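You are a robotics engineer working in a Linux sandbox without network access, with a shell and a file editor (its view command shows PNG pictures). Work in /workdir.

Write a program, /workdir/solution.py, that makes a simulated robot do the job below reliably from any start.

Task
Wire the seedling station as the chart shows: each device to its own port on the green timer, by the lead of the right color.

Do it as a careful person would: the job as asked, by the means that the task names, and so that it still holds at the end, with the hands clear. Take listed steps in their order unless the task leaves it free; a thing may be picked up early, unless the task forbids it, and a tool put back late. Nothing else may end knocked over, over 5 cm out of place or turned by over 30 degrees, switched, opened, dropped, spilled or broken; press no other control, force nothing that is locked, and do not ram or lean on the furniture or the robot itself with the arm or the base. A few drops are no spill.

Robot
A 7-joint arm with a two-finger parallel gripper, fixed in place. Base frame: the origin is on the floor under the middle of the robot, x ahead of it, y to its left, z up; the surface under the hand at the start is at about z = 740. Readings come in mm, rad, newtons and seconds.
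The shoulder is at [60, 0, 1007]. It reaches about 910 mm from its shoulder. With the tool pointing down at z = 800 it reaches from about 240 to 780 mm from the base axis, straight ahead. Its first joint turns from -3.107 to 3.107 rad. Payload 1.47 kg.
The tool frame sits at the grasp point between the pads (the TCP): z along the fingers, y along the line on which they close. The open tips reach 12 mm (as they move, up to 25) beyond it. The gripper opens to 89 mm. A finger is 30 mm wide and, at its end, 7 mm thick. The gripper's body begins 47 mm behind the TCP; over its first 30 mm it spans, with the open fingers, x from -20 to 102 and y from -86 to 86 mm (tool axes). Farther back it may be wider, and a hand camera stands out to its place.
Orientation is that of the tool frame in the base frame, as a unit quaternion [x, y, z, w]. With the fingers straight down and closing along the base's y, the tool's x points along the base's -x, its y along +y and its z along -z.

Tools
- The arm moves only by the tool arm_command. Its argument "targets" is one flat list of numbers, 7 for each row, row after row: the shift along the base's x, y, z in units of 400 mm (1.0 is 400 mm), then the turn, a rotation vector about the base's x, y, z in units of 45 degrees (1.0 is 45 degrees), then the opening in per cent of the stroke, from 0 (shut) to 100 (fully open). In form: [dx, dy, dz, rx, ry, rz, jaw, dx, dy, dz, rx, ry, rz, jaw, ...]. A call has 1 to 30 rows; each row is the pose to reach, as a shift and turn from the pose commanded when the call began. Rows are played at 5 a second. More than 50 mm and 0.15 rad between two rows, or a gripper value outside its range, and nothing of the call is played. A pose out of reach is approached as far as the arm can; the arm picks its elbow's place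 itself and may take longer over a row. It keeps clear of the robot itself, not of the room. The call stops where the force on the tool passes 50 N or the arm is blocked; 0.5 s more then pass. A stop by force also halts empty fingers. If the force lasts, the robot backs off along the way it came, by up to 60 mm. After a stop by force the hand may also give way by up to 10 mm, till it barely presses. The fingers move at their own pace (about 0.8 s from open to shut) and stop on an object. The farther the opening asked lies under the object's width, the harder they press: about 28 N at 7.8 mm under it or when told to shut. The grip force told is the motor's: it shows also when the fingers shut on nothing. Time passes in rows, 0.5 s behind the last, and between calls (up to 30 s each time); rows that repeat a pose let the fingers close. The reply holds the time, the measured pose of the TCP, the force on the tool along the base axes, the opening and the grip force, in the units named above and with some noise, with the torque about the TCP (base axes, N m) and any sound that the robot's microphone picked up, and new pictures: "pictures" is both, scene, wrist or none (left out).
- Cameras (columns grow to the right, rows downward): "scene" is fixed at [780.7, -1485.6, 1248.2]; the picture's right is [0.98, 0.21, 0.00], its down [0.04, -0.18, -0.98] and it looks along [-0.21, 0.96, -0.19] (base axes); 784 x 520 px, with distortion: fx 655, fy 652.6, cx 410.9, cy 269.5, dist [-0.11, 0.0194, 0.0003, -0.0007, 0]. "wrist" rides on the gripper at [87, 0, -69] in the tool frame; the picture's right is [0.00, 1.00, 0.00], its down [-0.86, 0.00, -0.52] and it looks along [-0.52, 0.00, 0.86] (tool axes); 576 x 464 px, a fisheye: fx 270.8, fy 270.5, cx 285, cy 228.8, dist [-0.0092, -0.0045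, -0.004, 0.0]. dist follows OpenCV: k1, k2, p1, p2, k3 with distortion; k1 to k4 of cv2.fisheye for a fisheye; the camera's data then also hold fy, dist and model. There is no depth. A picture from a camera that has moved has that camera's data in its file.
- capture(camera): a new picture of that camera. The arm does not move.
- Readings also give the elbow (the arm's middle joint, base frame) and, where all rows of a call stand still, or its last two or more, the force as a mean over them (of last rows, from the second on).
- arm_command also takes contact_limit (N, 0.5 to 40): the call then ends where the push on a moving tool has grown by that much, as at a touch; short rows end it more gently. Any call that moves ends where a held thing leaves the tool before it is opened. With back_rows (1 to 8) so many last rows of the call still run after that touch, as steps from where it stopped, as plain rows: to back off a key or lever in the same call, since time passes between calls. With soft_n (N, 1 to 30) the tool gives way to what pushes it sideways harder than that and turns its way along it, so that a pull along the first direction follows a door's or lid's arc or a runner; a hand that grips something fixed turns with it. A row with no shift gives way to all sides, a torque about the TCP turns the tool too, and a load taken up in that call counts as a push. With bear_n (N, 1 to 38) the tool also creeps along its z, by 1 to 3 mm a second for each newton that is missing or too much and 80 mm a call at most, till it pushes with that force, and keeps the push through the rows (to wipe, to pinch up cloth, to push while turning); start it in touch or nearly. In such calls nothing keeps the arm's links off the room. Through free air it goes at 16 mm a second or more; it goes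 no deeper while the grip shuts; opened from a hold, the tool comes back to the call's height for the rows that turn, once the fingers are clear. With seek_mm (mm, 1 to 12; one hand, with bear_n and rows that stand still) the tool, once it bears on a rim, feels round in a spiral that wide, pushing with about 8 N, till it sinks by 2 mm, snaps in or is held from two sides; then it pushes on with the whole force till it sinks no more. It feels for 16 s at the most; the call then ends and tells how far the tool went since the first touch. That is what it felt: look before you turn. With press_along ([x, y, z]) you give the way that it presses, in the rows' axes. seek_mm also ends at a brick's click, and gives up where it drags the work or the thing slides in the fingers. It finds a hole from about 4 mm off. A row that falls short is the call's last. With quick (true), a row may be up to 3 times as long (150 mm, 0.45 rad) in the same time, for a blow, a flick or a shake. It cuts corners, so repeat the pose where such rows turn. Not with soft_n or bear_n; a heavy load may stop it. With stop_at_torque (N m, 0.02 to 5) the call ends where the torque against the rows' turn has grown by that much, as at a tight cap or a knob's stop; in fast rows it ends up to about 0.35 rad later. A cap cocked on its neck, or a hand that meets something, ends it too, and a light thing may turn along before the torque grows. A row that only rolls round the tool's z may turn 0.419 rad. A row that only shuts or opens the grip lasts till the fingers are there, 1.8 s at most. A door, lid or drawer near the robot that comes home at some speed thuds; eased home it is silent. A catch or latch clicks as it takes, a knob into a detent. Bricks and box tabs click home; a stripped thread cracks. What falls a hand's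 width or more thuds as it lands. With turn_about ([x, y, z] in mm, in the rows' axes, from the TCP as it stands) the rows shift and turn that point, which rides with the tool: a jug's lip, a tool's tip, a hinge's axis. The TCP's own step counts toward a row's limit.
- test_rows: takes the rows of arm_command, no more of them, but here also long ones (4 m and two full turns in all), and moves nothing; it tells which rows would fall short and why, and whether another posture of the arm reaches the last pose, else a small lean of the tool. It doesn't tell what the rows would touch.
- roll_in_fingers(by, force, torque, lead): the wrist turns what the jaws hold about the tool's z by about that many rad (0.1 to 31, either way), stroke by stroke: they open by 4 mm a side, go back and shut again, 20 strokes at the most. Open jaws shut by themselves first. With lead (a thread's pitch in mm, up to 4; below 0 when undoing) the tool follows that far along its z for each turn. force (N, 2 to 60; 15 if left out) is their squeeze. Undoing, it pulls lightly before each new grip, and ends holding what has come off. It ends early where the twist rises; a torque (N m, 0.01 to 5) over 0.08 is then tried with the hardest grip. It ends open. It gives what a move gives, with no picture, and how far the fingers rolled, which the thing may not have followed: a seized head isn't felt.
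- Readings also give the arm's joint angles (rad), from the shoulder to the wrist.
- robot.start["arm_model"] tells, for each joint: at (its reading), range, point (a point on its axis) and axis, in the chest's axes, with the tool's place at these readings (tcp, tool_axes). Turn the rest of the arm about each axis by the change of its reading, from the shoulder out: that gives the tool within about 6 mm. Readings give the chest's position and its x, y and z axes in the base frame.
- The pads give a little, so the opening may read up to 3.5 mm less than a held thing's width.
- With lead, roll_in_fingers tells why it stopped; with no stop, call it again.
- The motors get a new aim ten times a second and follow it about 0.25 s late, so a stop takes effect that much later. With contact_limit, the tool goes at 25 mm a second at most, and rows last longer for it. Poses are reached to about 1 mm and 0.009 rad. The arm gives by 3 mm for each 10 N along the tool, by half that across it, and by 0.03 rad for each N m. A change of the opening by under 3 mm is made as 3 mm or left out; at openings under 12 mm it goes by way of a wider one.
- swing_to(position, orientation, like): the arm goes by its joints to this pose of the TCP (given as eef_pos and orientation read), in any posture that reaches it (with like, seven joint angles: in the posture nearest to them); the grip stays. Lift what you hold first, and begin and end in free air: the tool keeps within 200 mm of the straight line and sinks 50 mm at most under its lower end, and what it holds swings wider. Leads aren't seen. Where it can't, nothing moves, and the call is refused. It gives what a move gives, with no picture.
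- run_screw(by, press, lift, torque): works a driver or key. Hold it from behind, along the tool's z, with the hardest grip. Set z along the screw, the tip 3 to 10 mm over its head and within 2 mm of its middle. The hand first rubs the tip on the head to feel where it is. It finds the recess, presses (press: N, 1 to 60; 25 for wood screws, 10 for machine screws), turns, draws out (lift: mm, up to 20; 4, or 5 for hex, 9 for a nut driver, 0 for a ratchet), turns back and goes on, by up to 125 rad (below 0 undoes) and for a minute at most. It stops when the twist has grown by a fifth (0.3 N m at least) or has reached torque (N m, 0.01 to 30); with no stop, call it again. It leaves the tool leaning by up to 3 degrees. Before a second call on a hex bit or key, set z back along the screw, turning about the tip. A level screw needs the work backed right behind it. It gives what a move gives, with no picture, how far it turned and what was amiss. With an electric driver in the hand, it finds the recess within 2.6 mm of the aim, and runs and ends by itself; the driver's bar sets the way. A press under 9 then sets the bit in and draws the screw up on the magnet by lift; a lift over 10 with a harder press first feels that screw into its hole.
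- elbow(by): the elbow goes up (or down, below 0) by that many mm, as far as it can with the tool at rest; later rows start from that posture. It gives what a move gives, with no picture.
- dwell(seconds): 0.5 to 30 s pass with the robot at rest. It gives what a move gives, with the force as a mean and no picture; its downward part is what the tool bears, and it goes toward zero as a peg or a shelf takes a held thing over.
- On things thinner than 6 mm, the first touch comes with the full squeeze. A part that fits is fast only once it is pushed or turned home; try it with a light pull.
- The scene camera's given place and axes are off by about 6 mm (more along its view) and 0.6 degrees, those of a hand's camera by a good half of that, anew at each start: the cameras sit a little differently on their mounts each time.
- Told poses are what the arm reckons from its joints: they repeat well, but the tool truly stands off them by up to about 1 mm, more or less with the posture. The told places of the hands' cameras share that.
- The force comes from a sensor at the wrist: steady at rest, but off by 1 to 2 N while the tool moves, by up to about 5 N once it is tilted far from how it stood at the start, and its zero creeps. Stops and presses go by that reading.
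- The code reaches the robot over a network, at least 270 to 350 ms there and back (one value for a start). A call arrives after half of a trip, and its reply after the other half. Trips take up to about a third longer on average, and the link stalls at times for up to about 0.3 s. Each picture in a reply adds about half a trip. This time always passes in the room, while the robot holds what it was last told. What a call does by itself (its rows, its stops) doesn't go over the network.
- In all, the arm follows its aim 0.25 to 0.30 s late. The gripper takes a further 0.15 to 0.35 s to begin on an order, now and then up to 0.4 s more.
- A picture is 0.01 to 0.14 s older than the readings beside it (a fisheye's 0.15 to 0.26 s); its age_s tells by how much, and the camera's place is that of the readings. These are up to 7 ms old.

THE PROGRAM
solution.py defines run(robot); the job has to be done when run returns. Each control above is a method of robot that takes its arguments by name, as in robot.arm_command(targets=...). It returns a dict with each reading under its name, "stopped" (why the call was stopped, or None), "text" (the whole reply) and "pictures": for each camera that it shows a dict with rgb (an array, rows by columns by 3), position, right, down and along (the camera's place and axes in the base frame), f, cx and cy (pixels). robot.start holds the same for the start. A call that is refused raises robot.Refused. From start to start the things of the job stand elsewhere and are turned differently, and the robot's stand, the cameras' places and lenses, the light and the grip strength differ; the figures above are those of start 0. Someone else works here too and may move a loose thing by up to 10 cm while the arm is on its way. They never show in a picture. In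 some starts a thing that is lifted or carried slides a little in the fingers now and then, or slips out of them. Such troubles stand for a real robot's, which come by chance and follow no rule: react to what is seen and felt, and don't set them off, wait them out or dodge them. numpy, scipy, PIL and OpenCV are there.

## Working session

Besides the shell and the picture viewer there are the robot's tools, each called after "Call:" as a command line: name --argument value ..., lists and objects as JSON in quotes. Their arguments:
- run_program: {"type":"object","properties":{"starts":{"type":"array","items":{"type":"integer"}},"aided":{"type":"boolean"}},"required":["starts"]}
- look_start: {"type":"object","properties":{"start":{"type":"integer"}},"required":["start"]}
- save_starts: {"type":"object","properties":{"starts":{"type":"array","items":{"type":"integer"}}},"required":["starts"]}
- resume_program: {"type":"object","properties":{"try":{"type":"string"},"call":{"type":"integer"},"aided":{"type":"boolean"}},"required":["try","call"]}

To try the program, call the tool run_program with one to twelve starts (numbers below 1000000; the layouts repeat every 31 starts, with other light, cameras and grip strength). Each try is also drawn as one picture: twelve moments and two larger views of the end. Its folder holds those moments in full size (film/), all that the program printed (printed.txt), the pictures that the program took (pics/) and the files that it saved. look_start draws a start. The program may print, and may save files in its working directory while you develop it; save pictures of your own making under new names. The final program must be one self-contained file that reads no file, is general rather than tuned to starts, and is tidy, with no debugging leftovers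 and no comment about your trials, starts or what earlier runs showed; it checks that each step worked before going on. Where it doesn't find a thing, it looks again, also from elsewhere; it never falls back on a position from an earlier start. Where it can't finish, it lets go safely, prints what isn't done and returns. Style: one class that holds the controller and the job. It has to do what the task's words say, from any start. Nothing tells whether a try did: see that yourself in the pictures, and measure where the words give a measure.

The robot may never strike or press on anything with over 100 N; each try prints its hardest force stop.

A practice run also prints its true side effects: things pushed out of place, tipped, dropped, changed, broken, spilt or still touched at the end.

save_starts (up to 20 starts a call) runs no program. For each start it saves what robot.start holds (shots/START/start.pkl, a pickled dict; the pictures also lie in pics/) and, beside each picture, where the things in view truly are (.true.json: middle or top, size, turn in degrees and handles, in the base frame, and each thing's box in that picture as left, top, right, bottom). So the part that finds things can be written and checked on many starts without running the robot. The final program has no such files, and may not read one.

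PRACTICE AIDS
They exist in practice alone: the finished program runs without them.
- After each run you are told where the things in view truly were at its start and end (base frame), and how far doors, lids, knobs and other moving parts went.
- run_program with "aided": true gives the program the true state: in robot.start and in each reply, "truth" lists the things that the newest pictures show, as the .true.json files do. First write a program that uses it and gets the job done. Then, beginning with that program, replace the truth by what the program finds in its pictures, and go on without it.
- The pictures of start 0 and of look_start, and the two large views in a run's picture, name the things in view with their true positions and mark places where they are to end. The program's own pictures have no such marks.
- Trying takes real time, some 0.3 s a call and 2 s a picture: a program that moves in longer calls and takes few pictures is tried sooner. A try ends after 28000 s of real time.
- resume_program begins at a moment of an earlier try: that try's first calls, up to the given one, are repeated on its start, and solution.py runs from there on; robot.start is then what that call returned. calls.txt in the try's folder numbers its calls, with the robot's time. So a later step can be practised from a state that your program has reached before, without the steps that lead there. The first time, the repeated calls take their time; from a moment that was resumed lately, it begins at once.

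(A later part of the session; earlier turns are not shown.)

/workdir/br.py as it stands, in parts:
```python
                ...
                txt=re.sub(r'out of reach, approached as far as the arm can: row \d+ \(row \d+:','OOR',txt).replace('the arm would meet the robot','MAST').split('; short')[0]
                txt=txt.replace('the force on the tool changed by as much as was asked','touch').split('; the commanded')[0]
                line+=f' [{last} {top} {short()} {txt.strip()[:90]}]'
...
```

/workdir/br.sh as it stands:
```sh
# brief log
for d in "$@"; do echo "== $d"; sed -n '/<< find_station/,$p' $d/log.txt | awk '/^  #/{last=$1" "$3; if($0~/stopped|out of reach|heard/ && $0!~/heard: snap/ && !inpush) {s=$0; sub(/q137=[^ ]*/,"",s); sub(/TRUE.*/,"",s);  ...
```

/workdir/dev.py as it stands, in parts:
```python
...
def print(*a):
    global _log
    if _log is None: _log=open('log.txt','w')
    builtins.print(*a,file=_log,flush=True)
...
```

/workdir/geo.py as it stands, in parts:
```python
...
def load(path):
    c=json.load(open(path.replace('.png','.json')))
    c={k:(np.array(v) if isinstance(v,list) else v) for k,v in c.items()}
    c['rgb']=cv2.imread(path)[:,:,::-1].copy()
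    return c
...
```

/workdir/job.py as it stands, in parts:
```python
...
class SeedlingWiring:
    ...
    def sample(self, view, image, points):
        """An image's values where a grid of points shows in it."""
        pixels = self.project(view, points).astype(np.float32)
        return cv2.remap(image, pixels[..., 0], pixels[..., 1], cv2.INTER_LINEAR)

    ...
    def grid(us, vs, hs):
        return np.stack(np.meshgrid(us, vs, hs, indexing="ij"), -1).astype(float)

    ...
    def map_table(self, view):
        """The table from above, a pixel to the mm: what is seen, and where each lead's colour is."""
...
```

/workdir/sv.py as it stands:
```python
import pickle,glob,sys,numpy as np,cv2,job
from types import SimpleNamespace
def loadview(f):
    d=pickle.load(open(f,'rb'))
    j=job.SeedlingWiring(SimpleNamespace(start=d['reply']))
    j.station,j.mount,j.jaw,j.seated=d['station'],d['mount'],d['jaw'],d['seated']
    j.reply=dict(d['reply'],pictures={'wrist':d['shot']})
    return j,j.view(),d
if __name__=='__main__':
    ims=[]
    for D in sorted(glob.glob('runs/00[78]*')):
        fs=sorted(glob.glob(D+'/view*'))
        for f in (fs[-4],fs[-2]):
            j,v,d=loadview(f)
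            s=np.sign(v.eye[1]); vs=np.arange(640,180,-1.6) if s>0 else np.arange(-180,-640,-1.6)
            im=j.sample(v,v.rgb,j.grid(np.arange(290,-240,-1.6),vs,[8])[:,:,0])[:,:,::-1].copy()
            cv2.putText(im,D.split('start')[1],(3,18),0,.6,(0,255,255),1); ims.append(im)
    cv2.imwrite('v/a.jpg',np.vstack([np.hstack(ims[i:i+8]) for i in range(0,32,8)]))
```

```bash
cd /workdir && cat ortho.py wr.py; python br.py runs/015_start12 | cut -c1-300 | head -16; ls runs/015_start12/view* | sed 's/.*view_//;s/.pkl//' | tr '\n' ' ' | cut -c1-500
```

```text
import sys,glob,numpy as np,cv2
from sv import loadview
# ortho.py v0 v1 ncol files...
v0,v1,n=map(int,sys.argv[1:4]); ims=[]
for f in sys.argv[4:]:
    if ':' in f:
        D,k=f.split(':'); fs=sorted(glob.glob(f'runs/{D}/view*')); f=next((x for x in fs if int(x[-7:-4])>=int(k)),fs[-1])
    j,v,d=loadview(f); s=1.5
    im=j.sample(v,v.rgb,j.grid(np.arange(230,-270,-s),np.arange(v1,v0,-s),[3])[:,:,0])[:,:,::-1].copy()
    im[int((230+195)/s),::6]=(0,255,0)
    cv2.putText(im,f.split('start')[1].replace('/view_',':')[:-4],(3,18),0,.6,(0,255,255),1); ims.append(im)
ims+=[0*ims[0]]*(-len(ims)%n)
cv2.imwrite('v/a.jpg',np.vstack([np.hstack(ims[i:i+n]) for i in range(0,len(ims),n)]))
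import sys,glob,pickle,numpy as np,cv2
# wr.py ncol scale run:call ...
n=int(sys.argv[1]); s=float(sys.argv[2]); ims=[]
for f in sys.argv[3:]:
    if ':' in f:
        D,k=f.split(':'); fs=sorted(glob.glob(f'runs/{D}/view*')); f=next((x for x in fs if int(x[-7:-4])>=int(k)),fs[-1])
    im=cv2.resize(pickle.load(open(f,'rb'))['shot']['rgb'][::-1,::-1,::-1],None,fx=s,fy=s,interpolation=cv2.INTER_AREA if s<1 else cv2.INTER_CUBIC).copy()
    cv2.putText(im,f.split('start')[1].replace('/view_',':')[:-4],(3,18),0,.6,(0,255,255),1); ims.append(im)
ims+=[0*ims[0]]*(-len(ims)%n)
cv2.imwrite('v/a.jpg',np.vstack([np.hstack(ims[i:i+n]) for i in range(0,len(ims),n)]))
== runs/015_start12

#9 x2 (yellow,direct,[100,342,9,9,15,0],32,c3.2p[105,343,9],m0.85 s0.23)  plug_in=True
#41 x2 (yellow,direct,[-91,259,9,82,15,0],32,c0.5p[-90,265,82],m0.85 s0.22)  plug_in=True
#85 x2 (blue,direct,[24,-399,13,-2,15,0],32,c1.1p[30,-399,-2],m0.85 s0.21)  plug_in=True
#119 x2 (blue,direct,[-79,-400,9,305,15,0],32,c0.2p[-76,-405,305],m0.83 s0.21)  plug_in=True
#158 x2 (red,direct,[103,-354,9,26,15,0],32,c3.4p[108,-352,26],m0.84 s0.22)  plug_in=True
#210 x12 (red,cord,[-98,-19,4,8,0,0],22,c23.3p[68,-306,348],m0.84 s0.38,406,to,[-100,-125,21])  take=False
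#229 x9 (red,cord,[-122,-51,4,123,0,0],22,c23.9p[69,-306,347],m0.84 s0.37,425,to,[-100,-75,123])  take=False
#245 x9 (red,cord,[-123,-41,4,102,0,0],22,c23.7p[69,-306,347],m0.84 s0.38,424,to,[-150,-75,110])  take=False
#263 x10 (red,cord,[-118,-32,4,245,0,0],22,c26.4p[69,-305,347],m0.84 s0.36,430,to,[-100,-150,259])  take=False
#273 x5 (red,cord,[-83,-20,4,351,0,0],22,c25.8p[68,-305,348],m0.83 s0.37,425,to,[-75,-50,350])  take=False
#294 x11 (red,cord,[-120,-45,4,260,0,0],22,c27.8p[68,-305,348],m0.84 s0.36,436,to,[-125,-100,268])  take=False
#316 x13 (red,cord,[-111,-70,4,303,0,0],22,c28.4p[68,-305,347],m0.84 s0.38,352,to,[-125,-25,300])  take=False
#325 x4 (red,cord,[-84,-18,4,352,0,0],22,c29.6p[68,-306,348],m0.83 s0.36,400,to,[-100,-125,339])  take=False
#347 x10 (red,cord,[-118,-57,4,282,0,0],22,c28.5p[69,-306,347],m0.84 s0.37,443,to,[-100,-100,285])  take=False
001 002 003 004 006 007 009 024 039 041 066 084 085 102 117 119 143 156 158 175 190 191 193 195 198 199 201 202 204 206 208 210 218 219 220 221 223 224 226 228 229 235 236 237 238 239 240 242 244 245 251 252 253 254 255 256 258 260 262 263 269 270 271 272 273 280 281 282 284 285 286 288 290 292 293 294 300 301 302 304 305 306 308 310 312 313 314 315 316 322 323 324 325 334 335 336 337 338 342 343 345 346 347 353 354 369 385 387 407 421 422 424 425 426 427 428 432 433 435 436 437 438 446 447 448 
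```

```bash
cd /workdir && python ortho.py -560 100 3 015_start12:156 015_start12:175 015_start12:190 015_start12:191 015_start12:210 015_start12:229
```

```text
(no output)
```

View /workdir/v/a.jpg

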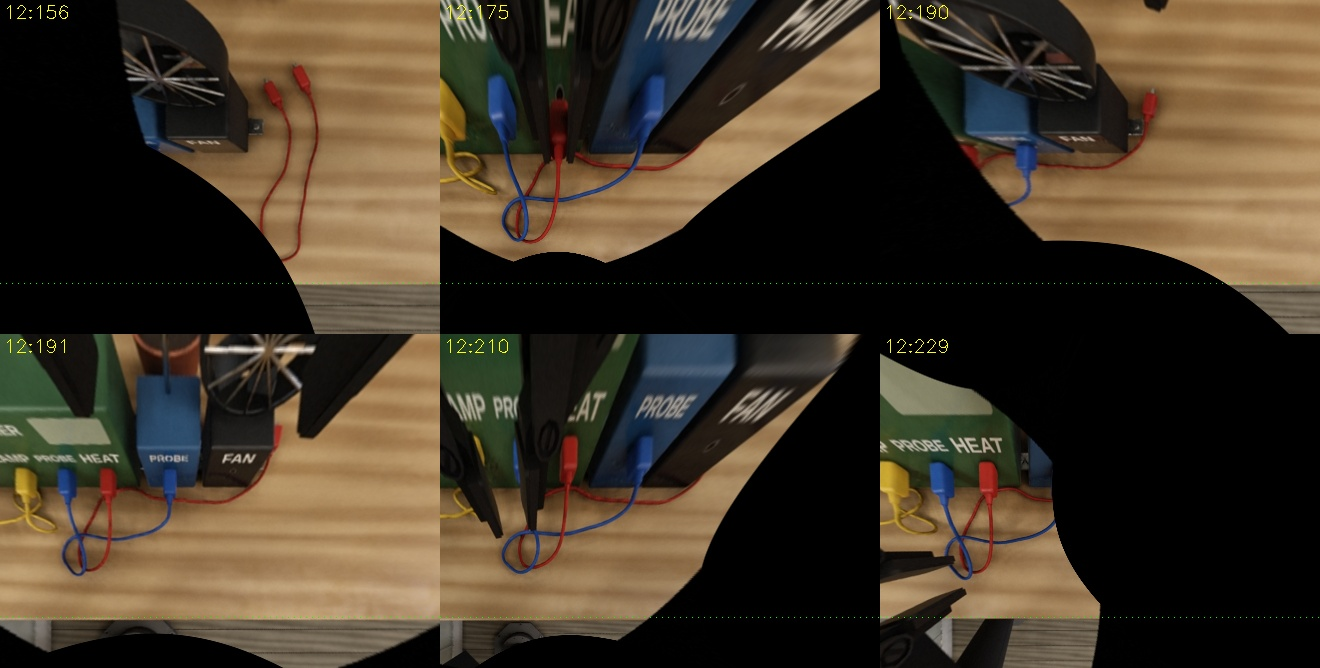

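```bash
cd /workdir && p(){ awk -v a=$2 -v b=$3 '/^  #/{n=substr($1,2)+0} n>=a&&n<=b' runs/$1/log.txt | sed -E 's/ t=[0-9.]+//; s/, /,/g; s/; the commanded.*//; s/the force on the tool changed by as much as was asked/touch/; s/ q137=[^ ]*//' | cut -c1-${4:-200}; }; p 015_start28 39 58; echo; p 015_start15 56 76; echo;  p 015_start12 156 158 330
```

```text
  #39 arm_ at=[4.5,356.6,70.8,23.5,14.9,-0.1] F=[0.2,-0.2,0.0] w=32.1 PIC TRUE r[154,-289,8]/-6/90 r[150,-336,8]/-6/90 y[24,366,8]/22/90 y[-15,157,40]/-0/91 b[161,-395,8]/28/90 b[184,-437,8]/28/90 w[1
GRIP yellow -> ('yellow','direct',[18.3,363.1,13.0,22.3,15.0,0.0],32.0,'cost 1.3','plug',[23.8,365.4,22.3],'m0.84 s0.22') cpu 0.0 [[24.0,365.0,22.0,0.84]]
>> take
  #40 arm_ at=[12.7,360.7,37.4,22.5,15.1,0.1] F=[0.0,0.0,0.0] w=32.1  
  #41 arm_ at=[18.5,363.8,13.9,22.5,15.2,0.3] F=[-0.0,-0.2,0.1] w=32.1  
  #42 arm_ at=[19.6,362.6,16.8,22.0,15.2,0.1] F=[-0.6,-1.6,4.4] w=18.1  
<< take False
  #43 arm_ at=[19.8,362.1,17.8,21.9,15.2,0.1] F=[0.1,-0.2,0.3] w=31.6  
  #44 arm_ at=[-36.3,340.7,228.3,22.0,0.1,-0.0] F=[-0.0,-0.3,0.1] w=31.6  
  #45 arm_ at=[0.8,420.5,190.9,29.2,-0.3,-0.3] F=[-0.0,-0.2,0.7] w=31.6  
  #46 arm_ at=[0.1,420.0,189.7,29.2,-0.3,-0.2] F=[-0.1,-0.2,0.3] w=88.8 PIC TRUE r[154,-289,8]/-6/90 r[150,-336,8]/-6/90 y[25,368,8]/27/90 y[-15,157,40]/-0/91 b[161,-395,8]/28/90 b[184,-437,8]/28/90 w
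GRIP yellow -> ('yellow','direct',[20.3,364.2,13.0,26.5,15.0,0.0],32.0,'cost 6.6','plug',[25.7,366.9,26.5],'m0.83 s0.39') cpu 0.0 [[26.0,367.0,27.0,0.83]]
  #47 arm_ at=[5.9,357.8,71.6,26.8,15.2,0.0] F=[0.3,-0.2,0.3] w=32.3 PIC TRUE r[154,-289,8]/-6/90 r[150,-336,8]/-6/90 y[25,368,8]/27/90 b[161,-395,8]/28/90 b[184,-437,8]/28/90 w[175,456,8]/12/90 w[177
GRIP yellow -> ('yellow','direct',[18.5,364.1,13.0,26.6,15.0,0.0],32.0,'cost 5.4','plug',[23.9,366.8,26.6],'m0.83 s0.22') cpu 0.0 [[24.0,367.0,27.0,0.83]]
>> take
  #48 arm_ at=[14.0,360.8,37.8,26.7,14.5,0.2] F=[0.3,-0.3,0.4] w=32.3  
  #49 arm_ at=[17.4,364.2,13.0,26.3,15.1,0.0] F=[0.1,-0.2,0.3] w=32.3  
  #50 arm_ at=[17.3,364.3,13.2,26.3,15.1,0.0] F=[0.1,-0.3,0.3] w=17.6  
<< take False
  #51 arm_ at=[17.3,364.3,13.2,26.3,15.1,0.0] F=[0.3,-0.4,0.4] w=32.3  
  #52 arm_ at=[-35.3,337.7,231.0,26.5,0.1,0.1] F=[0.5,-0.2,0.2] w=32.3  
  #53 arm_ at=[0.7,420.0,192.0,29.3,-0.1,-0.1] F=[0.2,-0.5,0.4] w=32.3  
  #54 arm_ at=[0.6,420.1,190.7,29.3,-0.3,-0.1] F=[0.3,-0.6,0.2] w=88.3 PIC TRUE r[154,-289,8]/-6/90 r[150,-336,8]/-6/90 y[23,370,8]/28/90 y[-15,157,40]/-0/91 b[161,-395,8]/28/90 b[184,-437,8]/28/90 w[
GRIP yellow -> ('yellow','plug',[24.3,368.7,9.0,26.5,0.0,0.0],26.0,'cost 7.0','plug',[24.3,368.7,26.5],'m0.85 s0.40',0,'to',[-25.0,375.0,387.0]) cpu 0.1 [[24.0,369.0,27.0,0.85]]
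  #55 arm_ at=[23.7,368.7,68.9,26.6,0.4,-0.2] F=[0.5,-0.0,0.2] w=26.0 PIC TRUE r[154,-289,8]/-6/90 r[150,-336,8]/-6/90 y[23,370,8]/28/90 y[-15,157,40]/-0/91 b[161,-395,8]/28/90 b[184,-437,8]/28/90 w[1
GRIP yellow -> ('yellow','plug',[23.0,368.8,9.0,27.3,0.0,0.0],26.0,'cost 5.9','plug',[23.0,368.8,27.3],'m0.84 s0.32',0,'to',[-25.0,375.0,387.0]) cpu 0.1 [[23.0,369.0,27.0,0.84]]
>> take
  #56 arm_ at=[22.6,369.3,35.1,27.1,-0.4,-0.0] F=[0.1,-0.3,0.3] w=26.0  
  #57 arm_ at=[23.4,368.7,9.1,27.5,0.1,0.2] F=[0.1,-0.0,1.0] w=26.0  
  #58 arm_ at=[23.6,368.7,9.4,27.5,0.1,0.2] F=[0.1,-0.2,1.0] w=16.0  
<< take True

  #56 arm_ at=[-14.8,327.6,67.3,17.0,15.2,0.0] F=[0.4,0.4,-0.6] w=20.4 PIC TRUE r[4,-326,8]/5/90 r[9,-374,8]/5/90 y[6,334,8]/18/90 y[-16,157,40]/0/90 b[92,-446,8]/11/90 b[101,-493,8]/11/90 w[48,456,8]
GRIP yellow -> ('yellow','direct',[-0.8,332.5,9.4,18.8,15.0,0.0],21.0,'cost 2.6','plug',[4.9,334.5,18.8],'m0.85 s0.24') cpu 0.0 [[5.0,334.0,19.0,0.85]]
>> take
  #57 arm_ at=[-6.6,329.8,34.7,18.6,14.9,-0.2] F=[0.0,0.0,-0.3] w=20.4  
  #58 arm_ at=[-3.4,332.4,17.8,18.4,14.9,-0.3] F=[-0.9,0.4,0.6] w=20.4  stopped in row 7: touch
  #59 arm_ at=[-3.1,332.5,19.1,18.8,15.2,0.0] F=[0.1,-0.1,-0.1] w=20.4  
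<< take False
  #60 arm_ at=[-57.7,313.6,232.2,13.2,0.2,0.0] F=[0.1,0.4,-0.2] w=20.4  
  #61 arm_ at=[0.2,418.7,189.6,14.4,-0.1,-0.2] F=[0.2,0.1,-0.2] w=20.4  
  #62 arm_ at=[0.2,419.7,189.7,14.8,-0.2,-0.1] F=[0.2,0.2,-0.2] w=88.8 PIC TRUE r[4,-326,8]/5/90 r[9,-374,8]/5/90 y[6,334,8]/18/90 y[-16,157,40]/0/90 b[92,-446,8]/11/90 b[101,-493,8]/11/90 w[48,456,8]
GRIP yellow -> ('yellow','direct',[0.4,332.8,9.4,16.8,15.0,0.0],21.0,'cost 8.1','plug',[6.2,334.5,16.8],'m0.80 s0.38') cpu 0.1 [[6.0,334.0,17.0,0.8]]
  #63 arm_ at=[-14.5,328.3,67.5,16.4,15.0,-0.1] F=[0.4,0.3,-0.4] w=21.2 PIC TRUE r[4,-326,8]/5/90 r[9,-374,8]/5/90 y[6,334,8]/18/90 y[-16,157,40]/0/90 b[92,-446,8]/11/90 b[101,-493,8]/11/90 w[48,456,8
GRIP yellow -> ('yellow','direct',[0.0,332.7,9.4,19.1,15.0,0.0],21.0,'cost 6.6','plug',[5.7,334.6,19.1],'m0.85 s0.24') cpu 0.1 [[6.0,335.0,19.0,0.85]]
>> take
  #64 arm_ at=[-6.2,330.1,34.4,19.3,15.1,0.3] F=[0.1,0.2,-0.3] w=21.2  
  #65 arm_ at=[-2.7,332.0,18.5,19.4,14.8,-0.2] F=[-0.4,-0.3,0.1] w=21.2  stopped in row 7: touch
  #66 arm_ at=[-2.6,332.1,20.0,19.4,14.8,-0.0] F=[0.0,-0.1,-0.1] w=21.2  
<< take False
  #67 arm_ at=[-55.1,313.3,232.1,13.0,0.4,-0.1] F=[0.4,0.1,-0.2] w=21.2  
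  #68 arm_ at=[-0.1,420.7,189.8,14.4,-0.3,0.0] F=[0.4,0.4,-0.1] w=21.2  
  #69 arm_ at=[-0.0,420.2,190.0,14.4,-0.3,0.0] F=[0.2,-0.0,-0.2] w=88.8 PIC TRUE r[4,-326,8]/5/90 r[9,-374,8]/5/90 y[6,334,8]/18/90 y[-16,157,40]/0/90 b[92,-446,8]/11/90 b[101,-493,8]/11/90 w[48,456,8
GRIP yellow -> ('yellow','plug',[6.9,333.6,6.8,16.3,-6.0,0.0],26.0,'cost 7.7','plug',[6.9,333.6,16.3],'m0.80 s0.39',0,'to',[-25.0,375.0,376.0]) cpu 0.1 [[7.0,334.0,16.0,0.8]]
  #70 arm_ at=[13.1,335.4,66.6,16.4,-6.1,0.1] F=[0.1,0.1,-0.7] w=25.6 PIC TRUE r[4,-326,8]/5/90 r[9,-374,8]/5/90 y[6,334,8]/18/90 y[-16,157,40]/0/90 b[92,-446,8]/11/90 b[101,-493,8]/11/90 w[48,456,8]/
GRIP yellow -> ('yellow','plug',[6.2,334.5,6.8,18.9,-6.0,0.0],26.0,'cost 6.2','plug',[6.2,334.5,18.9],'m0.84 s0.36',0,'to',[-25.0,375.0,379.0]) cpu 0.1 [[6.0,335.0,19.0,0.84]]
>> take
  #71 arm_ at=[8.3,334.7,32.4,18.5,-6.1,0.1] F=[0.1,0.0,-0.2] w=25.6  
  #72 arm_ at=[6.6,335.1,7.0,19.1,-5.7,-0.2] F=[-0.2,0.1,-0.2] w=25.6  
  #73 arm_ at=[6.9,335.2,7.2,19.1,-5.5,-0.2] F=[0.0,0.0,-0.1] w=16.0  
<< take True
  #74 arm_ at=[7.9,334.8,29.9,19.1,-6.0,0.1] F=[0.2,-0.1,-0.4] w=16.0  
  #75 arm_ at=[-7.8,355.1,30.1,19.1,-6.2,-0.4] F=[0.2,0.1,-0.3] w=16.0  
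  #76 arm_ at=[-24.9,375.4,30.1,18.5,-6.0,0.1] F=[0.1,0.1,-0.4] w=16.0  
>> set_down

  #156 arm_ at=[-4.1,-416.7,189.0,-50.0,-0.1,-0.1] F=[0.2,-0.3,-0.2] w=88.8 PIC TRUE r[86,-311,8]/29/90 r[109,-353,8]/27/90 y[-16,156,40]/-0/90 y[-16,25,40]/-0/90 b[-16,-157,40]/-1/91 b[-16,-27,40]/-0/91 w[74,476,8]/22/90 w[92,432,8]/22/90
GRIP red -> ('red','direct',[103.8,-354.2,9.4,26.1,15.0,0.0],32.0,'cost 5.1','plug',[109.1,-351.6,26.1],'m0.83 s0.32') cpu 0.2 [[86.0,-310.0,30.0,0.84],[109.0,-352.0,26.0,0.83]]
  #157 arm_ at=[-119.0,-380.9,110.8,111.1,10.4,-0.2] F=[-0.2,-0.1,0.2] w=31.6  
  #158 arm_ at=[89.7,-361.5,67.1,26.3,15.0,0.2] F=[0.3,-0.3,-0.4] w=31.6 PIC TRUE r[86,-311,8]/29/90 r[109,-353,8]/27/90 y[-16,156,40]/-0/90 y[-16,25,40]/-0/90 b[-16,-157,40]/-1/91 b[-16,-27,40]/-0/91 w[74,476,8]/22/90 w[92,432,8]/22/90
GRIP red -> ('red','direct',[103.1,-354.7,9.4,26.3,15.0,0.0],32.0,'cost 3.4','plug',[108.5,-352.0,26.3],'m0.84 s0.22') cpu 0.2 [[86.0,-310.0,29.0,0.85],[108.0,-352.0,26.0,0.84]]
>> take
```

```bash
cd /workdir && cat tg.py | head -50; cat exp_base.py; python br.py runs/015_start9 | cut -c1-250 | sed -n 3,30p
```

```text
import glob,numpy as np,time,sys
from sv import loadview
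def plan(f,col,thorough=False):
    j,v,d=loadview(f); j.look=lambda *a,**k:v
    t=time.time(); T=j.survey(None,col,0); g=j.choose_grip(T,col,thorough)
    r=lambda x:str(np.round(x).astype(int).tolist()).replace(' ','')
    print(f[5:].replace('view_','').replace('.pkl',''),col,*[r(p.place) for p in j.plugs],'->',*((g.kind,r(g.pose),g.jaw,'c%.1f'%g.cost,r(g.plug.place),round(g.leash),g.way and r(g.way[-1][[0,1,3]])) if g else (None,)),'%.1fs'%(time.time()-t))
if __name__=='__main__':
  for col in ('red','yellow'):
    for D in sorted(glob.glob('runs/00[78]*')):
      for f in sorted(glob.glob(D+'/view*'))[-4::2]:
        if (loadview(f)[1].eye[1]<0)==(col=='red'): plan(f,col)
  plan('runs/009_start0/view_067.pkl','red'); plan('runs/009_start4/view_048.pkl','red')
  plan('runs/011_start10/view_045.pkl','red'); plan('runs/011_start21/view_129.pkl','yellow'); plan('runs/011_start0/view_281.pkl','yellow')
import sys; sys.path.insert(0,'/workdir')
import job, dev, pickle, glob, numpy as np
def restore(robot,run,call):
    j=dev.instrument(job.SeedlingWiring)(robot)
    f=[x for x in sorted(glob.glob(f'/workdir/runs/{run}/view*')) if int(x[-7:-4])<=call][-1]
    d=pickle.load(open(f,'rb'))
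    j.station,j.mount,j.jaw,j.seated=d['station'],d['mount'],d['jaw'],d['seated']
    return j
#9 x2 (yellow,direct,[143,305,9,336,15,0],32,c0.6p[148,303,336],m0.84 s0.17)  plug_in=True
#39 x2 (yellow,cord,[-55,304,4,11,0,0],22,c7.1p[12,322,16],m0.84 s0.24,71,to,[-125,300,365]) 
#52 x2 (yellow,direct,[-55,309,9,23,15,0],32,c0.5p[-50,311,23],m0.83 s0.23)  plug_in=True
#81 x2 (blue,direct,[96,-383,9,331,15,0],32,c1.2p[101,-386,331],m0.84 s0.20)  plug_in=True
#112 x2 (blue,direct,[-88,-359,9,307,15,0],32,c1.7p[-85,-364,307],m0.84 s0.22)  plug_in=True
#149 x2 (red,cord,[37,-392,4,72,0,0],22,c7.9p[101,-357,332],m0.80 s0.30,130,to,[-25,-425,72]) 
#168 x6 (red,cord,[-28,-344,4,5,0,0],22,c9.5p[28,-345,166],m0.70 s0.04,57,to,[-75,-350,10]) 
#181 x2 (red,cord,[-21,-420,4,68,0,0],22,c7.4p[55,-344,337],m0.73 s0.19,133,to,[-75,-450,63]) 
#212 x14 (redp[-6,-364,9,324,0,0],26,c7.8p[7,-375,144],m0.80 s0.18,0,to,[-25,-425,-36])  take=False
#249 x21 (red,cord,[-152,-484,4,155,0,0],22,c8.4p[10,-370,-7],m0.70 s0.08,246,to,[-200,-550,161]) 
#263 x2 (red,cord,[-112,-462,4,262,0,0],22,c7.6p[-35,-431,330],m0.70 s0.09,103,to,[-175,-475,257]) 
#277 x2 (red,direct,[-113,-431,13,348,15,0],32,c1.5p[-107,-432,348],m0.77 s0.09)  [#290 plug_in [-118,-78,70,-0,15,0]F[0,0,0] w0.0 stopped in row 1: the held thing left the tool] plug_in=False
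#296 x2 (red,direct,[-146,-65,13,350,15,0],32,c1.5p[-140,-66,350],m0.81 s0.19)  plug_in=True
#327 x2 (red,direct,[-122,-129,13,302,15,0],32,c1.6p[-119,-134,302],m0.77 s0.19)  plug_in=True
#358 x2 (white,direct,[105,439,9,4,15,0],32,c0.3p[111,439,4],m0.84 s0.24)  plug_in=True
#390 x2 (white,direct,[63,445,9,42,15,0],32,c0.3p[67,449,42],m0.83 s0.21)  plug_in=True
[0.9 1.  1.8 0.6 1.5 1.4 1.9 1.3] inspect=True (+0 looks, #431)
```

```bash
cd /workdir && python ortho.py -560 100 4 015_start7:118 015_start7:141 015_start7:166 015_start7:240 015_start7:290 015_start7:338 015_start7:477 015_start7:515; python br.py runs/015_start7 | cut -c1-200 | sed -n 3,12p
```

```text
#10 x2 (yellow,direct,[124,329,9,3,15,0],32,c3.4p[130,329,3],m0.82 s0.19)  plug_in=True
#45 x2 (yellow,direct,[-89,268,9,86,15,0],32,c0.6p[-88,274,86],m0.84 s0.19)  plug_in=True
#74 x2 (blue,direct,[116,-400,9,332,15,0],32,c0.5p[121,-403,332],m0.83 s0.19)  plug_in=True
#105 x2 (blue,direct,[-127,-363,9,284,15,0],32,c0.3p[-125,-369,284],m0.83 s0.22)  plug_in=True
#166 x13 (redp[-99,-196,9,340,0,0],26,c12.1p[-82,-201,160],m0.71 s0.04,0,to,[-100,-325,-19])  take=False
#240 x38 (red,cord,[-125,-170,4,334,0,0],22,c9.0p[-70,-202,342],m0.76 s0.04,64,to,[-100,-75,-14]) 
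#256 x2 (red,direct,[-44,-99,9,328,15,0],32,c1.8p[-39,-102,328],m0.83 s0.18)  plug_in=True
#290 x3 (red,direct,[-77,-125,9,282,15,0],21,c3.3p[-76,-130,282],m0.68 s0.18)  take=False
#299 x3 (red,direct,[-74,-125,13,280,15,0],32,c7.3p[-73,-131,280],m0.69 s0.17)  [#303 plug_in [-77,-112,64,-79,15,0]F[1,-2,-3] w16.9 stopped in row 3: touch] [#305 plug_in [-75,-111,70,-79,15,0]F[0,-1
#318 x2 (red,direct,[-68,-128,8,289,10,0],32,c6.3p[-66,-134,289],m0.83 s0.24)  [#322 plug_in [-70,-120,51,-70,9,0]F[-0,-0,-0] w17.3 stopped in row 3: touch] [#324 plug_in [-72,-119,63,-70,10,0]F[0,0,-
```

View /workdir/v/a.jpg

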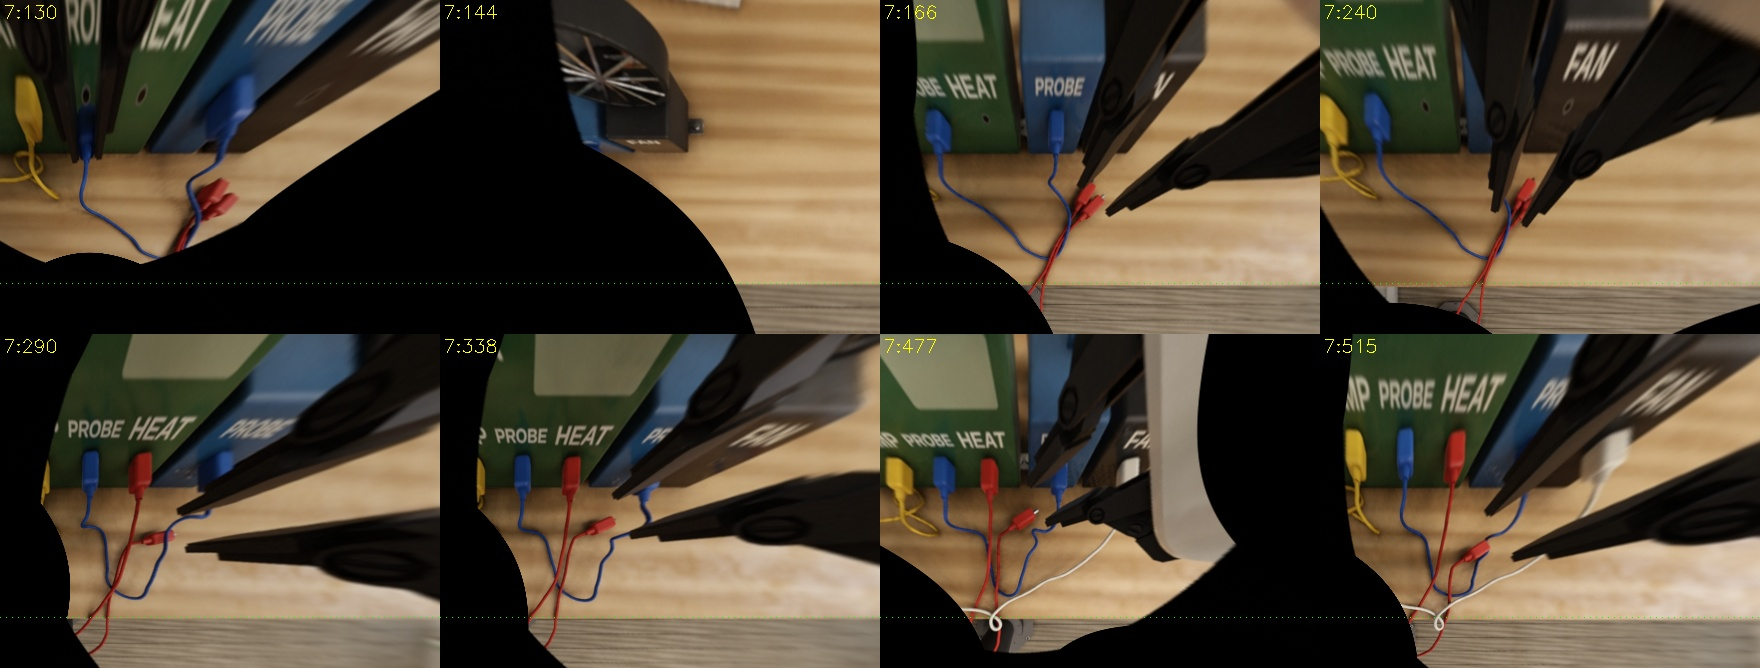

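```bash
cd /workdir && cat > t11.py <<'EOF'
import glob,numpy as np,cv2,re
from sv import loadview
from multiprocessing import Pool
def one(a):
    D,f=a
    j,v,d=loadview(f); T=j.map_table(v)
    pair=('yellow','white') if v.eye[1]>0 else ('blue','red')
    disc=cv2.getStructuringElement(cv2.MORPH_ELLIPSE,(11,11))
    ev=[]
    for lo,up in (pair,pair[::-1]):
        g=cv2.morphologyEx(T.colours[lo].astype(np.float32),cv2.MORPH_BLACKHAT,disc)
        ev.append(((g>0.5)&(T.colours[up]>0.5)).sum())
    s=np.sign(v.eye[1]); vs=np.arange(600,240,-1.) if s>0 else np.arange(-240,-600,-1.)
    im=j.sample(v,v.rgb,j.grid(np.arange(200,-200,-1.),vs,[2])[:,:,0])[:,:,::-1].copy()
    cv2.putText(im,f"{D.split('start')[1]} {pair[1][0]}top{ev[0]} {pair[0][0]}top{ev[1]}",(3,22),0,.7,(0,255,255),2)
    return int(D.split('start')[1]),pair[0],ev,im
if __name__=='__main__':
    jobs=[(D,f) for D in sorted(glob.glob('runs/00[78]*')) for f in sorted(glob.glob(D+'/view*'))[-4::2]]
    R=sorted(Pool(8).map(one,jobs),key=lambda r:(r[1],r[0]))
    for c in ('blue','yellow'): print(c,' '.join(f"{r[0]}:{r[2][0]}/{r[2][1]}" for r in R if r[1]==c))
    import pickle; pickle.dump(R,open('/tmp/R.pkl','wb'))
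EOF
python t11.py; ls -d runs/00[5-8]* | wc -l; ls -d runs/00[5-8]* | tr '\n' ' '
```

```text
blue 0:0/0 1:0/0 2:0/0 4:0/12 5:0/0 10:0/8 14:0/0 16:0/0 17:0/0 19:0/0 20:0/0 21:0/0 22:0/0 25:0/0 26:0/0 29:0/0
yellow 0:0/3 1:0/0 2:0/0 4:0/37 5:0/0 10:0/0 14:0/0 16:0/0 17:0/0 19:0/0 20:0/0 21:0/0 22:0/0 25:0/0 26:0/0 29:0/0
18
runs/005_start2 runs/006_start2 runs/007_start0 runs/007_start17 runs/007_start19 runs/007_start2 runs/008_start1 runs/008_start10 runs/008_start14 runs/008_start16 runs/008_start20 runs/008_start21 runs/008_start22 runs/008_start25 runs/008_start26 runs/008_start29 runs/008_start4 runs/008_start5 
```

```bash
cd /workdir && cat > firsts.py <<'EOF'
import glob,pickle,numpy as np
def firsts(pat):
    out=[]
    for D in sorted(glob.glob(pat)):
        got=set()
        for f in sorted(glob.glob(D+'/view*')):
            d=pickle.load(open(f,'rb')); p=d['pose']; s=np.sign(p[1])
            if abs(p[2]-190)<4 and abs(p[1])>350 and s not in got: got.add(s); out.append((D,f))
            if len(got)==2: break
    return out
EOF
sed -i "s|^    jobs=.*|    from firsts import firsts; jobs=firsts('runs/01[45]*')|" t11.py; python t11.py; python - <<'EOF'
import pickle,numpy as np,cv2
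R=pickle.load(open('/tmp/R.pkl','rb'))
ims=[cv2.resize(r[3],None,fx=.62,fy=.62,interpolation=cv2.INTER_AREA) for r in R if r[1]=='blue']
cv2.imwrite('/workdir/v/a.jpg',np.vstack([np.hstack(ims[i:i+8]) for i in range(0,24,8)]))
EOF
```

```text
blue 1:0/0 3:0/0 4:0/4 5:0/0 6:0/0 7:0/5 8:0/0 9:0/0 10:1/5 11:0/0 12:0/0 13:0/0 14:0/0 15:0/0 17:0/0 18:0/0 19:0/0 23:0/0 24:0/0 25:0/0 26:0/0 27:0/0 28:0/0 29:0/0
yellow 1:0/0 3:0/0 4:0/22 5:0/0 6:0/0 7:0/0 8:0/2 9:0/0 10:0/0 11:0/0 12:0/0 13:0/0 14:0/0 15:0/0 17:0/0 18:0/0 19:0/0 23:0/0 24:0/0 25:0/0 26:0/0 27:0/0 28:35/0 29:0/0
```

View /workdir/v/a.jpg

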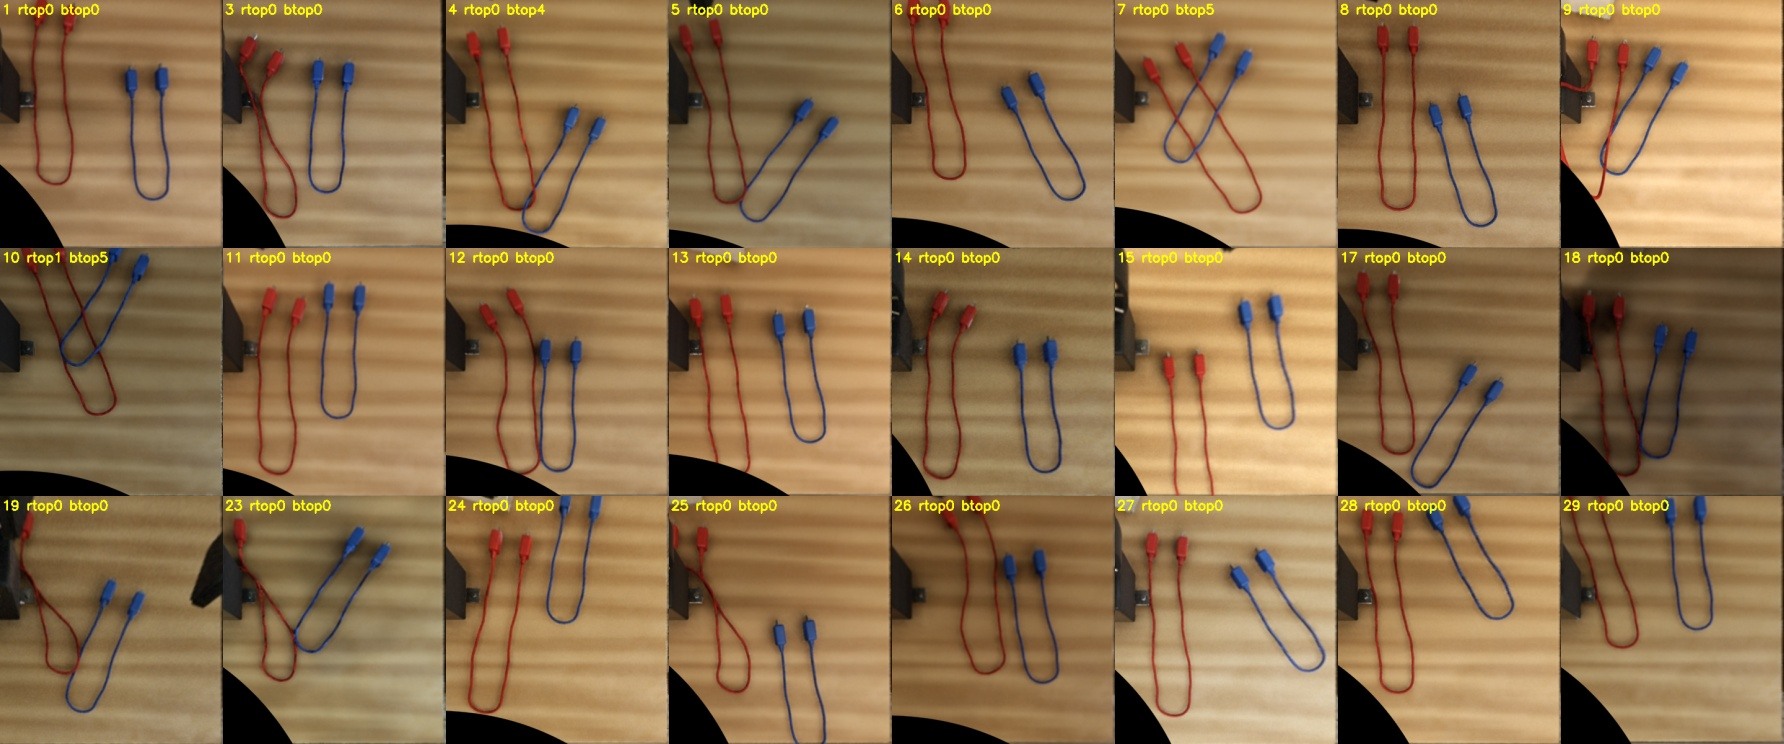

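```bash
cd /workdir && python - <<'EOF'
import numpy as np,cv2
from sv import loadview
from firsts import firsts
ims=[]
for pat,s,u,v in (('015_start7',-1,30,-380),('014_start10',-1,60,-350),('014_start4',-1,-100,-370),('015_start9',-1,-30,-340),('015_start8',1,30,400),('015_start28',1,30,400),('014_start4',1,30,400),('007_start0',1,30,400)):
    fs=firsts('runs/'+pat)
    for D,f in fs:
        j,w,d=loadview(f)
        if np.sign(w.eye[1])==s:
            k=.45 if s<0 else .8
            t=np.arange(200,-200,-1)*k
            im=j.sample(w,w.rgb,j.grid(u+t,v+t,[2])[:,:,0])[:,:,::-1].copy(); cv2.putText(im,pat,(3,22),0,.7,(0,255,255),2); ims.append(im)
ims+=[0*ims[0]]*(-len(ims)%4)
cv2.imwrite('v/a.jpg',np.vstack([np.hstack(ims[i:i+4]) for i in range(0,len(ims),4)]))
EOF
awk '/^  #/{n=substr($1,2)+0} n>=74&&n<=146' runs/015_start7/log.txt | grep -E "TRUE|F=\[[^]]*[2-9]\.[0-9]" | sed -E 's/ t=[0-9.]+//; s/, /,/g; s/ q137=[^ ]*//; s/ [yw]\[[^ ]*//g' | cut -c1-200
```

```text
  #74 arm_ at=[102.4,-393.6,67.6,-27.3,15.2,-0.0] F=[0.2,0.0,0.1] w=32.4 PIC TRUE r[82,-301,8]/27/89 r[106,-350,9]/29/87 b[122,-403,8]/-28/90 b[95,-445,8]/-28/90
  #90 arm_ at=[-40.9,-157.8,42.2,0.1,15.2,0.2] F=[-0.1,0.4,0.1] w=15.8 PIC TRUE r[-16,-271,9]/-28/87 r[-22,-290,10]/-40/83 b[-35,-158,40]/0/90 b[-125,-370,8]/-73/90
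  #93 arm_ at=[-29.7,-156.7,42.3,0.1,14.9,-0.1] F=[-1.5,2.0,-0.4] w=15.8  
  #94 arm_ at=[-28.3,-156.7,42.6,0.0,14.8,-0.1] F=[-3.6,2.1,-0.5] w=15.8  
  #95 arm_ at=[-26.9,-156.4,42.2,0.1,15.0,0.1] F=[-6.3,1.9,0.2] w=15.8  
  #96 arm_ at=[-26.3,-156.4,42.3,-0.3,14.7,0.2] F=[-8.3,1.1,-0.4] w=15.8  
  #97 arm_ at=[-23.4,-156.5,42.4,0.0,14.9,-0.1] F=[-8.1,1.1,-0.8] w=15.8  
  #98 arm_ at=[-21.4,-156.5,42.2,-0.2,15.1,-0.0] F=[-8.9,0.8,-1.3] w=15.8  heard: snap
  #103 arm_ at=[-4.1,-416.4,189.3,-21.8,-0.2,0.2] F=[0.1,0.5,-0.1] w=88.9 PIC TRUE r[-15,-272,9]/-28/87 r[-22,-290,10]/-40/83 b[-16,-157,40]/0/90 b[-125,-370,8]/-73/90
  #105 arm_ at=[-130.4,-349.3,66.0,-74.8,14.9,-0.3] F=[0.1,-0.1,-0.5] w=32.0 PIC TRUE r[-15,-272,9]/-28/87 r[-22,-290,10]/-40/83 b[-16,-157,40]/0/90 b[-125,-370,8]/-73/90
  #130 arm_ at=[-41.3,-25.7,42.0,0.3,14.6,-6.2] F=[-0.1,0.5,-0.2] w=15.8 PIC TRUE r[-67,-204,8]/-31/90 r[-84,-213,8]/-45/89 b[-16,-157,40]/0/90 b[-36,-27,39]/0/87
  #133 arm_ at=[-30.0,-25.6,42.6,0.1,14.7,-6.1] F=[-4.5,0.7,2.1] w=15.8  
  #134 arm_ at=[-29.9,-25.5,42.7,0.2,14.3,-6.1] F=[-8.4,0.9,3.2] w=15.8  
  #135 arm_ at=[-27.4,-25.2,43.9,0.2,14.8,-5.8] F=[-6.9,1.3,0.6] w=15.8  
  #137 arm_ at=[-26.3,-25.0,44.1,0.1,14.1,-6.1] F=[-12.9,0.1,0.7] w=15.8  
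  #138 arm_ at=[-23.4,-24.8,43.8,-0.2,14.5,-5.9] F=[-12.3,0.9,-1.0] w=15.8  
  #139 arm_ at=[-21.7,-25.1,43.6,0.1,15.0,-5.9] F=[-11.9,0.2,-2.1] w=15.8  heard: snap
  #144 arm_ at=[-3.5,-417.0,189.7,-50.1,0.0,0.0] F=[-0.0,0.5,-0.0] w=88.9 PIC TRUE r[-67,-204,8]/-31/90 r[-84,-213,8]/-44/90 b[-16,-157,40]/0/90 b[-16,-25,41]/0/88
  #145 arm_ at=[-60.1,-179.8,169.7,-45.1,0.0,0.0] F=[-0.1,0.9,-0.1] w=88.9 PIC TRUE r[-67,-204,8]/-31/90 r[-84,-213,8]/-44/90 b[-16,-157,40]/0/90 b[-16,-25,41]/0/88
  #146 arm_ at=[-206.2,-135.6,65.7,-23.2,0.1,-0.0] F=[0.5,0.3,-0.6] w=25.9 PIC TRUE r[-67,-204,8]/-31/90 r[-84,-213,8]/-44/90 b[-16,-157,40]/0/90 b[-16,-25,41]/0/88
```

View /workdir/v/a.jpg

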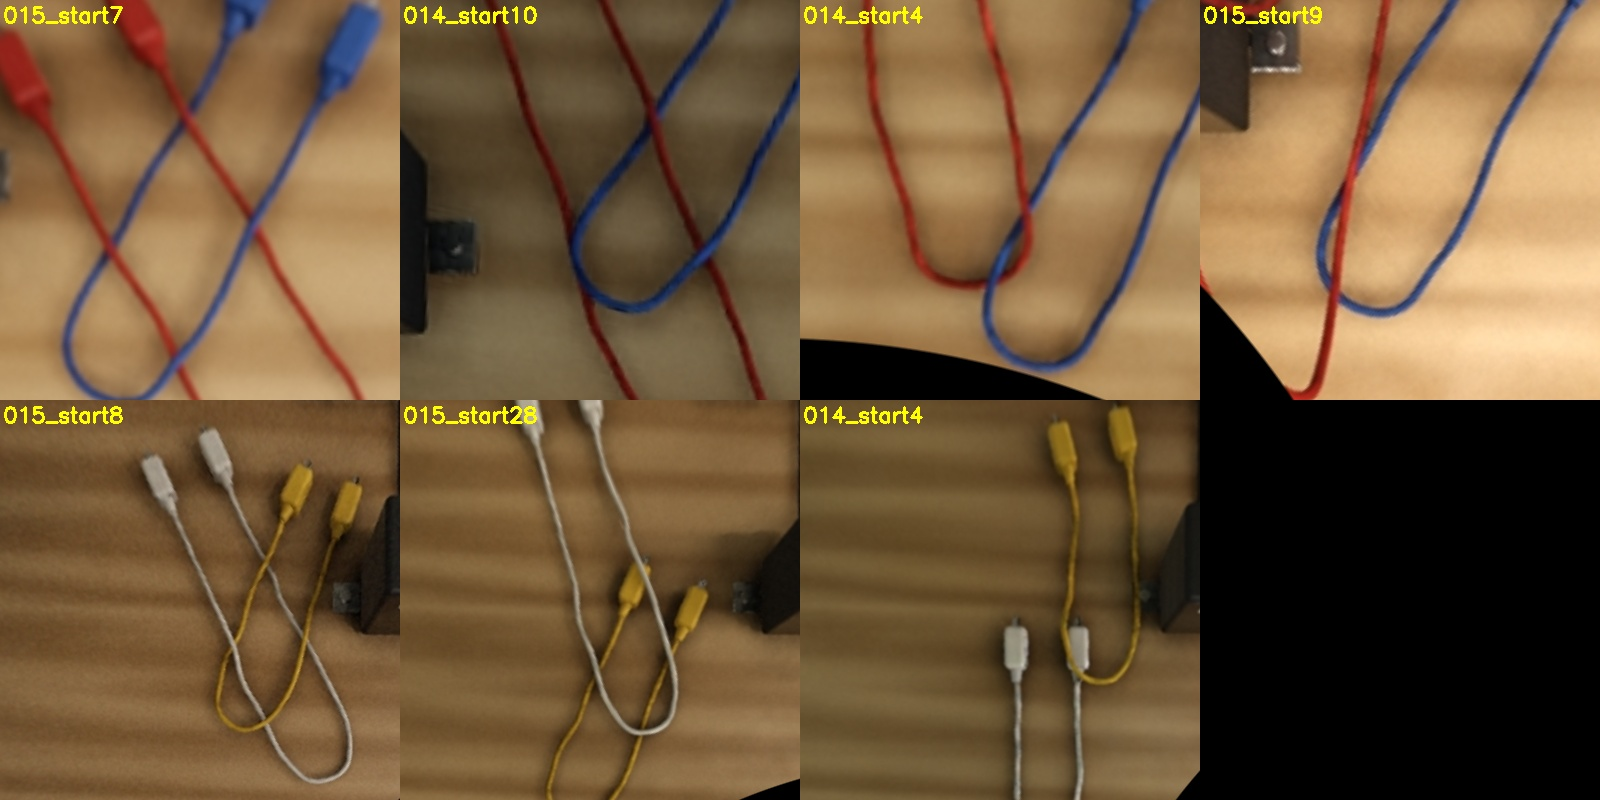

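```bash
cd /workdir && python - <<'EOF'
import cv2,glob,numpy as np
print(glob.glob('shots/16/pics/*'), glob.glob('runs/015_start9/film/*')[:30])
from firsts import firsts
print(firsts('runs/012_start16'),firsts('runs/015_start9'))
EOF
python br.py runs/012_start16 | cut -c1-330 | sed -n 5,12p
```

```text
['shots/16/pics/000_wrist.true.json', 'shots/16/pics/000_scene.png', 'shots/16/pics/000_wrist.json', 'shots/16/pics/000_scene.json', 'shots/16/pics/000_scene.true.json', 'shots/16/pics/000_wrist.png'] ['runs/015_start9/film/11_1211s.png', 'runs/015_start9/film/07_561s.png', 'runs/015_start9/film/01_45s.png', 'runs/015_start9/film/04_201s.png', 'runs/015_start9/film/03_141s.png', 'runs/015_start9/film/08_779s.png', 'runs/015_start9/film/09_916s.png', 'runs/015_start9/film/00_0s.png', 'runs/015_start9/film/05_285s.png', 'runs/015_start9/film/06_396s.png', 'runs/015_start9/film/10_1072s.png', 'runs/015_start9/film/02_88s.png']
[('runs/012_start16', 'runs/012_start16/view_007.pkl'), ('runs/012_start16', 'runs/012_start16/view_095.pkl')] [('runs/015_start9', 'runs/015_start9/view_007.pkl'), ('runs/015_start9', 'runs/015_start9/view_079.pkl')]
#33 x2 (yellow,direct,[96,348,8,13,10,0],32,c0.5p[102,349,13],m0.86 s0.27)  plug_in=True
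#65 x2 (yellow,direct,[-74,352,8,54,10,0],32,c0.4p[-71,356,54],m0.82 s0.25)  plug_in=True [#102  [-120,315,110,39,0,0]F[0,-0,0] w26.4 OOR MAST's body]
#111 x10 (redp[115,-318,9,357,0,0],38,c16.7p[115,-318,332],m0.83 s0.32,0,to,[100,-400,-3]) 
#124 x2 (redp[103,-397,6,340,6,0],26,c7.9p[103,-397,340],m0.81 s0.22,0,to,[75,-450,-20]) 
#137 x2 (redp[77,-452,6,333,6,0],26,c7.8p[77,-452,333],m0.78 s0.18,0,to,[50,-500,-27]) 
#149 x2 (red,direct,[46,-490,8,325,10,0],32,c6.9p[50,-493,325],m0.80 s0.23)  plug_in=True
#180 x2 (redp[135,-318,16,445,24,-18],26,c10.9p[137,-300,265],m0.81 s0.34,0,to,[-100,-300,85])  [#183 take [135,-320,20,85,24,-18]F[-1,-0,2] w0.0 stopped in row 2: the held thing left the tool] take=False
#189 x3 (redp[142,-317,18,451,24,-24],26,c16.3p[141,-299,271],m0.81 s0.32,0,to,[-75,-475,92])  take=False [#212  [46,-405,143,-22,0,0]F[0,-0,0] w21.9 PIC OOR joint 1, 7 at its end (1 is at the shoulder)] [#214  [50,-406,135,-22,0,0]F[0,-0,-0] w21.9 PIC OOR joint 1, 7 at its end (1 is at the shoulder)] [#216  [49,-405,131,-22,0,1
```

```bash
cd /workdir && python wr.py 3 1.0 012_start16:95 012_start16:111 012_start16:180 015_start9:79 015_start9:149 015_start9:168; python - <<'EOF'
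import cv2,numpy as np
a=cv2.imread('/workdir/v/a.jpg')
print(a.shape)
EOF
```

```text
(928, 1728, 3)
```

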